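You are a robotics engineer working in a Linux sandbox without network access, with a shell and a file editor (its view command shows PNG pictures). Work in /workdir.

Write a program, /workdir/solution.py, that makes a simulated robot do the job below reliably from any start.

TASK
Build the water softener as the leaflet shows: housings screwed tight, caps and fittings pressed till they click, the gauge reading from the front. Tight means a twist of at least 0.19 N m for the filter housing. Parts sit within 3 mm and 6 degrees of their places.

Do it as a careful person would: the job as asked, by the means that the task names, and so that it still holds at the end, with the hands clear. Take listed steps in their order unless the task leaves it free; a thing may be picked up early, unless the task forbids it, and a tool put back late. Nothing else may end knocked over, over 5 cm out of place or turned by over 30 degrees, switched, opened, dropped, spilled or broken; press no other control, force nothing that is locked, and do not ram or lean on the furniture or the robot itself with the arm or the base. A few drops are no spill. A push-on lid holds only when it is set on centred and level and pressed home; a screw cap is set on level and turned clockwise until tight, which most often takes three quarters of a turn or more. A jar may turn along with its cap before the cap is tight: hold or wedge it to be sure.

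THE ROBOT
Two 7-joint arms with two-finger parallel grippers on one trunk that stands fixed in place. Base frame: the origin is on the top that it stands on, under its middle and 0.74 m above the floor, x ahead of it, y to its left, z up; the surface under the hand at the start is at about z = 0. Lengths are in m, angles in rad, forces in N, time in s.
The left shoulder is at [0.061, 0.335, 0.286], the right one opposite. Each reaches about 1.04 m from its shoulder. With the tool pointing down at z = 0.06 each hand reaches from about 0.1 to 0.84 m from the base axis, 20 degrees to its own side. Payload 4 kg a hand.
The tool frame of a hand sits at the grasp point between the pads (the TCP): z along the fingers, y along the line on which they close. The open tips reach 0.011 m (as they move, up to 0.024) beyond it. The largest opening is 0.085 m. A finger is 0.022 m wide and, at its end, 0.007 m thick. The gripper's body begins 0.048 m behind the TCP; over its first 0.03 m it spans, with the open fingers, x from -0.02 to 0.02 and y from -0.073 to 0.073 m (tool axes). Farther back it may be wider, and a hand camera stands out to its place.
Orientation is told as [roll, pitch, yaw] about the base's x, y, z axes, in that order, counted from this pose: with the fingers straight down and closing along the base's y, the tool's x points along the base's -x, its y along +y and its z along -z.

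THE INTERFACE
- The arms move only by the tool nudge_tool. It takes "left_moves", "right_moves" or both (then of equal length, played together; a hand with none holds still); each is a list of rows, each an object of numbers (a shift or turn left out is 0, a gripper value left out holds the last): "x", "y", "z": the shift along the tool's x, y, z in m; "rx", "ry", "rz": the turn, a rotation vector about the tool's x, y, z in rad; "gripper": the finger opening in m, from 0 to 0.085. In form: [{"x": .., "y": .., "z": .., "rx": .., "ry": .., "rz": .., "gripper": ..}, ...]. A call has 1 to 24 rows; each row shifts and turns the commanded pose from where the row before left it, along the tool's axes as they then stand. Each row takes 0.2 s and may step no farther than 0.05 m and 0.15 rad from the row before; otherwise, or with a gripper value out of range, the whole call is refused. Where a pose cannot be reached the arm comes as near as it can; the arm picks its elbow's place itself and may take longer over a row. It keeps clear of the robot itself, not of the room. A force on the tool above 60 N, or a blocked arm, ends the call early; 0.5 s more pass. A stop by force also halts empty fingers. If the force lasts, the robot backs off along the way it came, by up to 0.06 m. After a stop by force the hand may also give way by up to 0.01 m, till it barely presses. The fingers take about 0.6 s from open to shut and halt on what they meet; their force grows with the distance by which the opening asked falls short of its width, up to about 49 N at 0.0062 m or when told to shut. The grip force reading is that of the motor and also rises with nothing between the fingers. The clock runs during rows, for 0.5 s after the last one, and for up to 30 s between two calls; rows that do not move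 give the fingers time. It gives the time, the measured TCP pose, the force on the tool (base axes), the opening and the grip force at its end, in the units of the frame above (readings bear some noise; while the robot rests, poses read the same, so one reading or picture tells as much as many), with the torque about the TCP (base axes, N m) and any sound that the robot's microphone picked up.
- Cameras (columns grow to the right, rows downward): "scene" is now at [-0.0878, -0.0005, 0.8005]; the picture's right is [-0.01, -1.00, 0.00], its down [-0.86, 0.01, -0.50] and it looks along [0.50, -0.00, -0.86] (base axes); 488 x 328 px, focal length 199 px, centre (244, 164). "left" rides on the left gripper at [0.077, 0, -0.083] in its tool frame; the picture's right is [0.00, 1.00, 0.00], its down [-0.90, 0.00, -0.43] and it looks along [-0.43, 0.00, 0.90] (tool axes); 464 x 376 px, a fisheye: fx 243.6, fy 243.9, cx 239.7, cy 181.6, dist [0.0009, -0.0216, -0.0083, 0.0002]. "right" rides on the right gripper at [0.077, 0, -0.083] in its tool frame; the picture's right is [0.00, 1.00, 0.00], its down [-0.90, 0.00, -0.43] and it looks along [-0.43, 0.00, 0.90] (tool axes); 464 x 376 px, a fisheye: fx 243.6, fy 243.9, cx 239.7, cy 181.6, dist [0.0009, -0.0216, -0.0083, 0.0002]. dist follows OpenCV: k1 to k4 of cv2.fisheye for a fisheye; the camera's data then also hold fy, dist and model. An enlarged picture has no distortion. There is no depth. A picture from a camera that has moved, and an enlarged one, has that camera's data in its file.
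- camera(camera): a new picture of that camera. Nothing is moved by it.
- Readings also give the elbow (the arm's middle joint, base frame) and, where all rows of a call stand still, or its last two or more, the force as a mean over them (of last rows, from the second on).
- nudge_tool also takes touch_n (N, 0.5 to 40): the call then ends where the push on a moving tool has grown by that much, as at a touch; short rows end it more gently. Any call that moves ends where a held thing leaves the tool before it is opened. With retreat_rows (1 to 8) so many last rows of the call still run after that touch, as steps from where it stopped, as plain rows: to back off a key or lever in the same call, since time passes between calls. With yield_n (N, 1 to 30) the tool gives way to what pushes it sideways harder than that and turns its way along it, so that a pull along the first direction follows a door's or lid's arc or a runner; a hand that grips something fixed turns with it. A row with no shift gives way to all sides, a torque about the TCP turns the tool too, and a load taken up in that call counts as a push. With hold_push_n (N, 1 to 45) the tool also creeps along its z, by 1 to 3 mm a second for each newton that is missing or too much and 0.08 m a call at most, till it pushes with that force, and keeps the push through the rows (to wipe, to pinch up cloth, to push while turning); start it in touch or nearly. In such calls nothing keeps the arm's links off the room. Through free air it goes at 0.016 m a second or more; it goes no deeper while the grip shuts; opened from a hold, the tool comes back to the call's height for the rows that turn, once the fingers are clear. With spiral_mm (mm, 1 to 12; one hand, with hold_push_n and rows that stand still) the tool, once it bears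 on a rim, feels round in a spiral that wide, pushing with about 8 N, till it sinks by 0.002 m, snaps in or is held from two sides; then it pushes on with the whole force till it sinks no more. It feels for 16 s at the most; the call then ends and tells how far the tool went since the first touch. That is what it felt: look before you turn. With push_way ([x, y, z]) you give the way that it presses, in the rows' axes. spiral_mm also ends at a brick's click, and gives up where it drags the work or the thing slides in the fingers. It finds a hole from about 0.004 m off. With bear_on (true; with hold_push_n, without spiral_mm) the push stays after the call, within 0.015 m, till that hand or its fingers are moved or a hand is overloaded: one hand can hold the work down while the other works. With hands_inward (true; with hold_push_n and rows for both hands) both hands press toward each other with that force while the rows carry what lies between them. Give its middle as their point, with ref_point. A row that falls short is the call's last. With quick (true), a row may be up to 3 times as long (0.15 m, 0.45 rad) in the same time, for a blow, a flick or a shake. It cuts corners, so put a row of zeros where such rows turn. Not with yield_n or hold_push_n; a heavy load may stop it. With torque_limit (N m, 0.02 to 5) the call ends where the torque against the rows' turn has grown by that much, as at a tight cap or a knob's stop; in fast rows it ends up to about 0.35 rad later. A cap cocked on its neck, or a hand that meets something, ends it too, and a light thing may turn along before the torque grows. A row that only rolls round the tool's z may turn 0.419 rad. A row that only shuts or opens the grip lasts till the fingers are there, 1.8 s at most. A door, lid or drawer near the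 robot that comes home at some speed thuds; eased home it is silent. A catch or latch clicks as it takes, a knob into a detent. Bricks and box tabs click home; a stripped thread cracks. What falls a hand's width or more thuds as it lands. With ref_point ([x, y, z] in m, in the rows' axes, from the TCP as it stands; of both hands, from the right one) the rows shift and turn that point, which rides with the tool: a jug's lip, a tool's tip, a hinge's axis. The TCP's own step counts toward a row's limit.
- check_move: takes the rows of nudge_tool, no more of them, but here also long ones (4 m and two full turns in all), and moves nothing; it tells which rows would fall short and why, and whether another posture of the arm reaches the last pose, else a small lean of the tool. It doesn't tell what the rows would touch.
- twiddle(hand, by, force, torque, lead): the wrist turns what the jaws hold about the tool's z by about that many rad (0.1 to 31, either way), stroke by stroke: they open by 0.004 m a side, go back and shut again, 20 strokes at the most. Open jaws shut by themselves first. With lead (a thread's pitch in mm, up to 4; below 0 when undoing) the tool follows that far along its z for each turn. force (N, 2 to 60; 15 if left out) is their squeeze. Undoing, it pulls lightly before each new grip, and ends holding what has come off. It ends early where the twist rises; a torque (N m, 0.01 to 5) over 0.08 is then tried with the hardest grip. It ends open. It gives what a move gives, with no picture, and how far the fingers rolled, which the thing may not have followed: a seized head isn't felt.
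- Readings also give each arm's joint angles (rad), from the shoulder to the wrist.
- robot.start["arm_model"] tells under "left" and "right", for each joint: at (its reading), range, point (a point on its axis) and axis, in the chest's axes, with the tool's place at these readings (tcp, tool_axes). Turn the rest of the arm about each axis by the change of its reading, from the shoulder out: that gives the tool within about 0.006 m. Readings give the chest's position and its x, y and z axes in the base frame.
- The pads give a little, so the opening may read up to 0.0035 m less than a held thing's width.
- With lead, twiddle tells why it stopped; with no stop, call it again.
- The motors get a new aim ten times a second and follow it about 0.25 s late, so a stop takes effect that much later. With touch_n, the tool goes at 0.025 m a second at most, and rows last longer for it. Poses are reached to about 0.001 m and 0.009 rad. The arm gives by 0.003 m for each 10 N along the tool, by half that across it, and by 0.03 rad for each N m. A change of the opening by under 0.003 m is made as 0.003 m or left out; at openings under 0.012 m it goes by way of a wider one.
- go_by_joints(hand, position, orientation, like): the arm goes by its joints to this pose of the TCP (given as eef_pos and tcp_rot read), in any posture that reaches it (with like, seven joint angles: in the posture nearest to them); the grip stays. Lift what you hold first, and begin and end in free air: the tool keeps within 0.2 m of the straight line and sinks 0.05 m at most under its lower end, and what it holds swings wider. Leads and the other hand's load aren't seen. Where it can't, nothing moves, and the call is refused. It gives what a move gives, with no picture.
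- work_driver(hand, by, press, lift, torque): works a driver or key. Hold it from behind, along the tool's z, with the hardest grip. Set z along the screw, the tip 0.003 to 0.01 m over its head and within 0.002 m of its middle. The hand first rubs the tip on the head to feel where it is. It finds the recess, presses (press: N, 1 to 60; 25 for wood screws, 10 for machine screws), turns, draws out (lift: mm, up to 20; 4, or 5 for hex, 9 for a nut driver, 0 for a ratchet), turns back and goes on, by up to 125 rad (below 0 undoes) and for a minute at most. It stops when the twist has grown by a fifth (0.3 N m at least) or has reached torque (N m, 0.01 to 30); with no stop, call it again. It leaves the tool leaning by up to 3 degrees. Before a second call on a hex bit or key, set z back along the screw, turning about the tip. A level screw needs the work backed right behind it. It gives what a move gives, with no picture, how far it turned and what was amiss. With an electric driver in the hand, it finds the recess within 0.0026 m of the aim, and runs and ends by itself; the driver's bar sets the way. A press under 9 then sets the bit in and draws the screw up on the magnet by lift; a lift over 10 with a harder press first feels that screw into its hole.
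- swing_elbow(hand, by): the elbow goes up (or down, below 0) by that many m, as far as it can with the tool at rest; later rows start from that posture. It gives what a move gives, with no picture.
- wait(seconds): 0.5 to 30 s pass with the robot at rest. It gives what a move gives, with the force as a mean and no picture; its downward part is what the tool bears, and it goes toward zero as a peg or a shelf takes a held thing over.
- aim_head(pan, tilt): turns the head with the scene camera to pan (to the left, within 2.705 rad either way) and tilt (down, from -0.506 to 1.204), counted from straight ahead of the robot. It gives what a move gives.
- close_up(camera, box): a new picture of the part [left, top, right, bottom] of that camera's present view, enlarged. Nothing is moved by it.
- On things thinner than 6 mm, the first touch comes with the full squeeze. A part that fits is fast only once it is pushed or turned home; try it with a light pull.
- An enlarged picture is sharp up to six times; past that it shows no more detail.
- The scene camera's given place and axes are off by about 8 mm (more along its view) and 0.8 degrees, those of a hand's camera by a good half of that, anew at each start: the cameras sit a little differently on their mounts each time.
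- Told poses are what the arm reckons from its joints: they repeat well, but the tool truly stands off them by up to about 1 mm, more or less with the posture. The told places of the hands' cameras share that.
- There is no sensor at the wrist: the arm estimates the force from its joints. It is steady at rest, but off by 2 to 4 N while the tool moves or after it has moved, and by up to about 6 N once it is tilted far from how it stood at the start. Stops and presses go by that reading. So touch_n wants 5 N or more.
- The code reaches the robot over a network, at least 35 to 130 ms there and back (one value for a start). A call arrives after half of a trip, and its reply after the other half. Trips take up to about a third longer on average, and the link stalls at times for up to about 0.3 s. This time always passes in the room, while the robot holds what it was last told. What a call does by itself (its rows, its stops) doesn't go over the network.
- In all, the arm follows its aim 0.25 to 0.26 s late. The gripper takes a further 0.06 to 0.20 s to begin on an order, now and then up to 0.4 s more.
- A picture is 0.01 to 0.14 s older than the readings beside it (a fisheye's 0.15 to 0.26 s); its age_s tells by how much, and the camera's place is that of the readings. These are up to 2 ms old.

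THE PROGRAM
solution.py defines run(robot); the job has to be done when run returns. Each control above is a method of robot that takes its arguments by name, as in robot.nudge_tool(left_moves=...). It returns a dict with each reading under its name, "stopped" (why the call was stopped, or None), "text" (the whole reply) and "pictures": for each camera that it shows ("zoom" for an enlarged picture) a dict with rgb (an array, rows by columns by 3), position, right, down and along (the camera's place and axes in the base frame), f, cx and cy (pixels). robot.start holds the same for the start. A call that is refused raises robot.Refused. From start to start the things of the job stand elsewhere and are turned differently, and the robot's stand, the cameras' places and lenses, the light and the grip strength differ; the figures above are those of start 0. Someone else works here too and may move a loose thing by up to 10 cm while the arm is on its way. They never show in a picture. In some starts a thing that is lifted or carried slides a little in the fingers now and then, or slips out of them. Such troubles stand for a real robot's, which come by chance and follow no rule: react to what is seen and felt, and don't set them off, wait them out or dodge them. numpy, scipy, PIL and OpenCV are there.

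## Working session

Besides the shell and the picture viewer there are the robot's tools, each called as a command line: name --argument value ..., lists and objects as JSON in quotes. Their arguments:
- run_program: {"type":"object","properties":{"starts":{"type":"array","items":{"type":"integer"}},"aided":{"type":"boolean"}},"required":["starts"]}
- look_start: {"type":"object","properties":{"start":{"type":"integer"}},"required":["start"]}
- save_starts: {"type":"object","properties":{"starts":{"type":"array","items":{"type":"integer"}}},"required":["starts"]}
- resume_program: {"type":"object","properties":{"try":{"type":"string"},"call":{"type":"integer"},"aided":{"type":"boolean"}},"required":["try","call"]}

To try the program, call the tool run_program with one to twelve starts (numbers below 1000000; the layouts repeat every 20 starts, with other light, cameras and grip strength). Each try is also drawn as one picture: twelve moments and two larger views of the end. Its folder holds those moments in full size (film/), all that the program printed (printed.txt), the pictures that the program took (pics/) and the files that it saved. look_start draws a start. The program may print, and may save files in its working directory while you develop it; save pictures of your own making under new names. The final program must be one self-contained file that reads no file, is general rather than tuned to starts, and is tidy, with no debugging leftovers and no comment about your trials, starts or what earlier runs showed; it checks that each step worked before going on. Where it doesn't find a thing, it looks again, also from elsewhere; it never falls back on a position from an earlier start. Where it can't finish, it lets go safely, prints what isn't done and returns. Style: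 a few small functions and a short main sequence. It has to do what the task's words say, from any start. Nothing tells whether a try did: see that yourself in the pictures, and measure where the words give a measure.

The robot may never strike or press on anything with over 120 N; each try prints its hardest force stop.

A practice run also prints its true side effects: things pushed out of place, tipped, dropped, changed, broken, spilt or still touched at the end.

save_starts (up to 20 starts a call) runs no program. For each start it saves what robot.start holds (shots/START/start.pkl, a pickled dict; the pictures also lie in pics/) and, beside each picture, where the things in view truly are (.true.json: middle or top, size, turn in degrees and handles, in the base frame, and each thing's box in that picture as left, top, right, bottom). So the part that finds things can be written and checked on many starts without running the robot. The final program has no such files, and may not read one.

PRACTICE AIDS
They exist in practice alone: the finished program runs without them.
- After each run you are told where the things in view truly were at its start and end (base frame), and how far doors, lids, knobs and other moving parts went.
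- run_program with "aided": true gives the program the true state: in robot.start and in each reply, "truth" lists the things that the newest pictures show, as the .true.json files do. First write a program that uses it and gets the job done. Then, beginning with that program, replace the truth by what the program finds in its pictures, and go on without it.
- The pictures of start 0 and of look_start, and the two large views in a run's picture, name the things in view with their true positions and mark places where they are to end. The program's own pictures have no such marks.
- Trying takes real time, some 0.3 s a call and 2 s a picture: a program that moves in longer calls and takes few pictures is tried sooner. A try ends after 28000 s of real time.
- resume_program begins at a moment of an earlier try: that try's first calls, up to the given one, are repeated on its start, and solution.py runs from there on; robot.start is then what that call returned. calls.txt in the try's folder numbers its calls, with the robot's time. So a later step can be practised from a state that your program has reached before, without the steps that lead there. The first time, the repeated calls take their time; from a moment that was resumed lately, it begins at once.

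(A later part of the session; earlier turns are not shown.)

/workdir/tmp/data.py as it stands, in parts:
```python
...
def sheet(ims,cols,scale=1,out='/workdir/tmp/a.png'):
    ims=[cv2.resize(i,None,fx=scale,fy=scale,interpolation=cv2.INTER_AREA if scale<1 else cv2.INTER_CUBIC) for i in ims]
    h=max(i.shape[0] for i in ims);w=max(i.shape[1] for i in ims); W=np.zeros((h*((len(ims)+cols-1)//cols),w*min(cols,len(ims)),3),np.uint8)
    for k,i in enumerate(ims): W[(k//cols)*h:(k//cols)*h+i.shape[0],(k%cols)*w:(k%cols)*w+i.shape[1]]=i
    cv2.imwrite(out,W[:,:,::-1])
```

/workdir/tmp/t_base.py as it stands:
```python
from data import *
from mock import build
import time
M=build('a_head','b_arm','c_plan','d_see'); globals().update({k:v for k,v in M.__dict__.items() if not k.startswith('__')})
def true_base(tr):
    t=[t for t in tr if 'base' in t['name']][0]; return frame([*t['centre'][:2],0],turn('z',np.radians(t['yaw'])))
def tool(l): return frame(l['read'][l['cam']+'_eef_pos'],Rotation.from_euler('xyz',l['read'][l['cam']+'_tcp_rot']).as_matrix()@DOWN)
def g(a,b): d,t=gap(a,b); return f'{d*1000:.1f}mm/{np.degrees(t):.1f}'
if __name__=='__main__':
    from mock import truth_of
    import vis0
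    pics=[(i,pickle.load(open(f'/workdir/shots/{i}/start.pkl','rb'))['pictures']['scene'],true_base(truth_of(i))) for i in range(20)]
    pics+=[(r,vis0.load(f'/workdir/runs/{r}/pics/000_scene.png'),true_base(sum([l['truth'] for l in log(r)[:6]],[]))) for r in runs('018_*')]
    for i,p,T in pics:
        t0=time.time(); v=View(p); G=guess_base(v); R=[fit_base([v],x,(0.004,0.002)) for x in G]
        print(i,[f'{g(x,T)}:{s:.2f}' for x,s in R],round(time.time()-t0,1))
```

```bash
cd /workdir && sed -n 1,22p runs/006_start1/printed.txt | cut -c1-200; echo ...; grep -n -i -E "ring|grip " runs/008_start1/printed.txt | cut -c1-200 | head; grep -n -B2 -A6 "^push 326" runs/01[01]_start1/printed.txt | cut -c1-220; grep -n -A14 "^grip 76.5" runs/008_start1/printed.txt | cut -c1-260
```

```text
3.1 [0.3512, -0.3, 0.3002] [0.0, 0.002, 0.0] None
9.2 [0.1898, 0.1497, 0.2507] [0.004, 0.0, 0.0] None
11.2 [0.2104, 0.1495, 0.04] [-0.004, 0.0, -0.002] None
wait 12.3 [0.2104, 0.1493, 0.0401] [-0.004, 0.0, -0.002] F [1.1, -0.1, -0.4] M [-0.07, 0.25, 0.16] w 0.0851 0.0 | None {}
touch 14.8 [0.2108, 0.1505, 0.0108] [-0.002, 0.0, 0.0] F [-1.1, 0.2, 1.1] M [0.0, -0.01, 0.12] w 0.0851 0.0 | stopped in row 9 (left hand): the force on the tool changed by as much as was asked; the c
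wait 15.9 [0.2113, 0.1494, 0.0111] [-0.004, 0.0, -0.002] F [-0.1, 1.0, -0.4] M [-0.15, 0.04, 0.09] w 0.0851 0.4 | None {}
 16.7 [0.2111, 0.1492, 0.0309] [-0.005, 0.0, 0.0] F [0.2, 1.9, -2.2] M [-0.38, 0.2, -0.03] w 0.0851 0.0 | None {}
18.0 [0.1994, 0.1493, 0.0363] [-0.005, 0.0, 0.0] None
18.8 [0.2101, 0.1508, 0.0395] [0.002, 0.004, 0.0] None
wait 19.9 [0.21, 0.1507, 0.0395] [0.004, 0.004, 0.0] F [0.8, 1.5, -1.3] M [-0.44, 0.19, 0.1] w 0.0583 0.1 | None {}
touch 21.9 [0.2103, 0.1497, 0.0193] [0.002, 0.004, -0.002] F [0.1, 0.8, 0.4] M [-0.12, 0.05, 0.13] w 0.0583 0.3 | stopped in row 7 (left hand): the force on the tool changed by as much as was asked; t
wait 23.1 [0.2103, 0.1497, 0.0193] [0.002, 0.004, -0.002] F [0.1, 0.7, -0.2] M [-0.11, 0.04, 0.14] w 0.0583 0.2 | None {}
 23.8 [0.2099, 0.15, 0.039] [0.002, 0.004, 0.0] F [-0.8, 0.4, -2.2] M [-0.05, -0.07, 0.06] w 0.0583 0.1 | None {}
25.1 [0.1969, 0.1503, 0.0394] [0.005, 0.0, 0.0] None
26.0 [0.2095, 0.1491, 0.041] [-0.003, 0.0, -0.002] None
wait 27.1 [0.2097, 0.1495, 0.0412] [-0.003, -0.002, 0.0] F [-0.3, 0.4, -2.1] M [-0.09, 0.04, 0.09] w 0.0323 0.1 | None {}
touch 28.9 [0.2086, 0.1493, 0.0234] [-0.003, 0.0, -0.002] F [0.8, 0.3, -0.9] M [0.04, 0.22, 0.19] w 0.0323 0.1 | stopped in row 6 (left hand): the force on the tool changed by as much as was asked; th
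wait 30.1 [0.2086, 0.1493, 0.0234] [-0.003, 0.0, 0.0] F [0.8, 0.5, -1.3] M [0.04, 0.23, 0.19] w 0.0323 0.0 | None {}
 30.9 [0.2092, 0.1494, 0.0436] [-0.005, -0.002, 0.0] F [0.4, -0.5, -1.1] M [0.15, 0.18, -0.09] w 0.0323 0.1 | None {}
32.2 [0.1958, 0.1495, 0.0406] [0.004, 0.002, 0.0] None
32.9 [0.2093, 0.1499, 0.0393] [0.004, 0.004, 0.0] None
wait 34.1 [0.2092, 0.1498, 0.0394] [0.004, 0.002, 0.0] F [-0.1, -0.1, 0.3] M [-0.16, 0.1, 0.07] w 0.0 32.2 | None {}
...
```

```bash
cd /workdir/tmp && python -c "
from t_dim import *
ims=[]
for r in ('018_start35','018_start28'):
  L=log(r)
  ims+=[l['pic']['rgb'] for l in L if l['tag'].endswith('pressure gauge')]
sheet(ims,4,0.7)"
```

```text
(no output)
```

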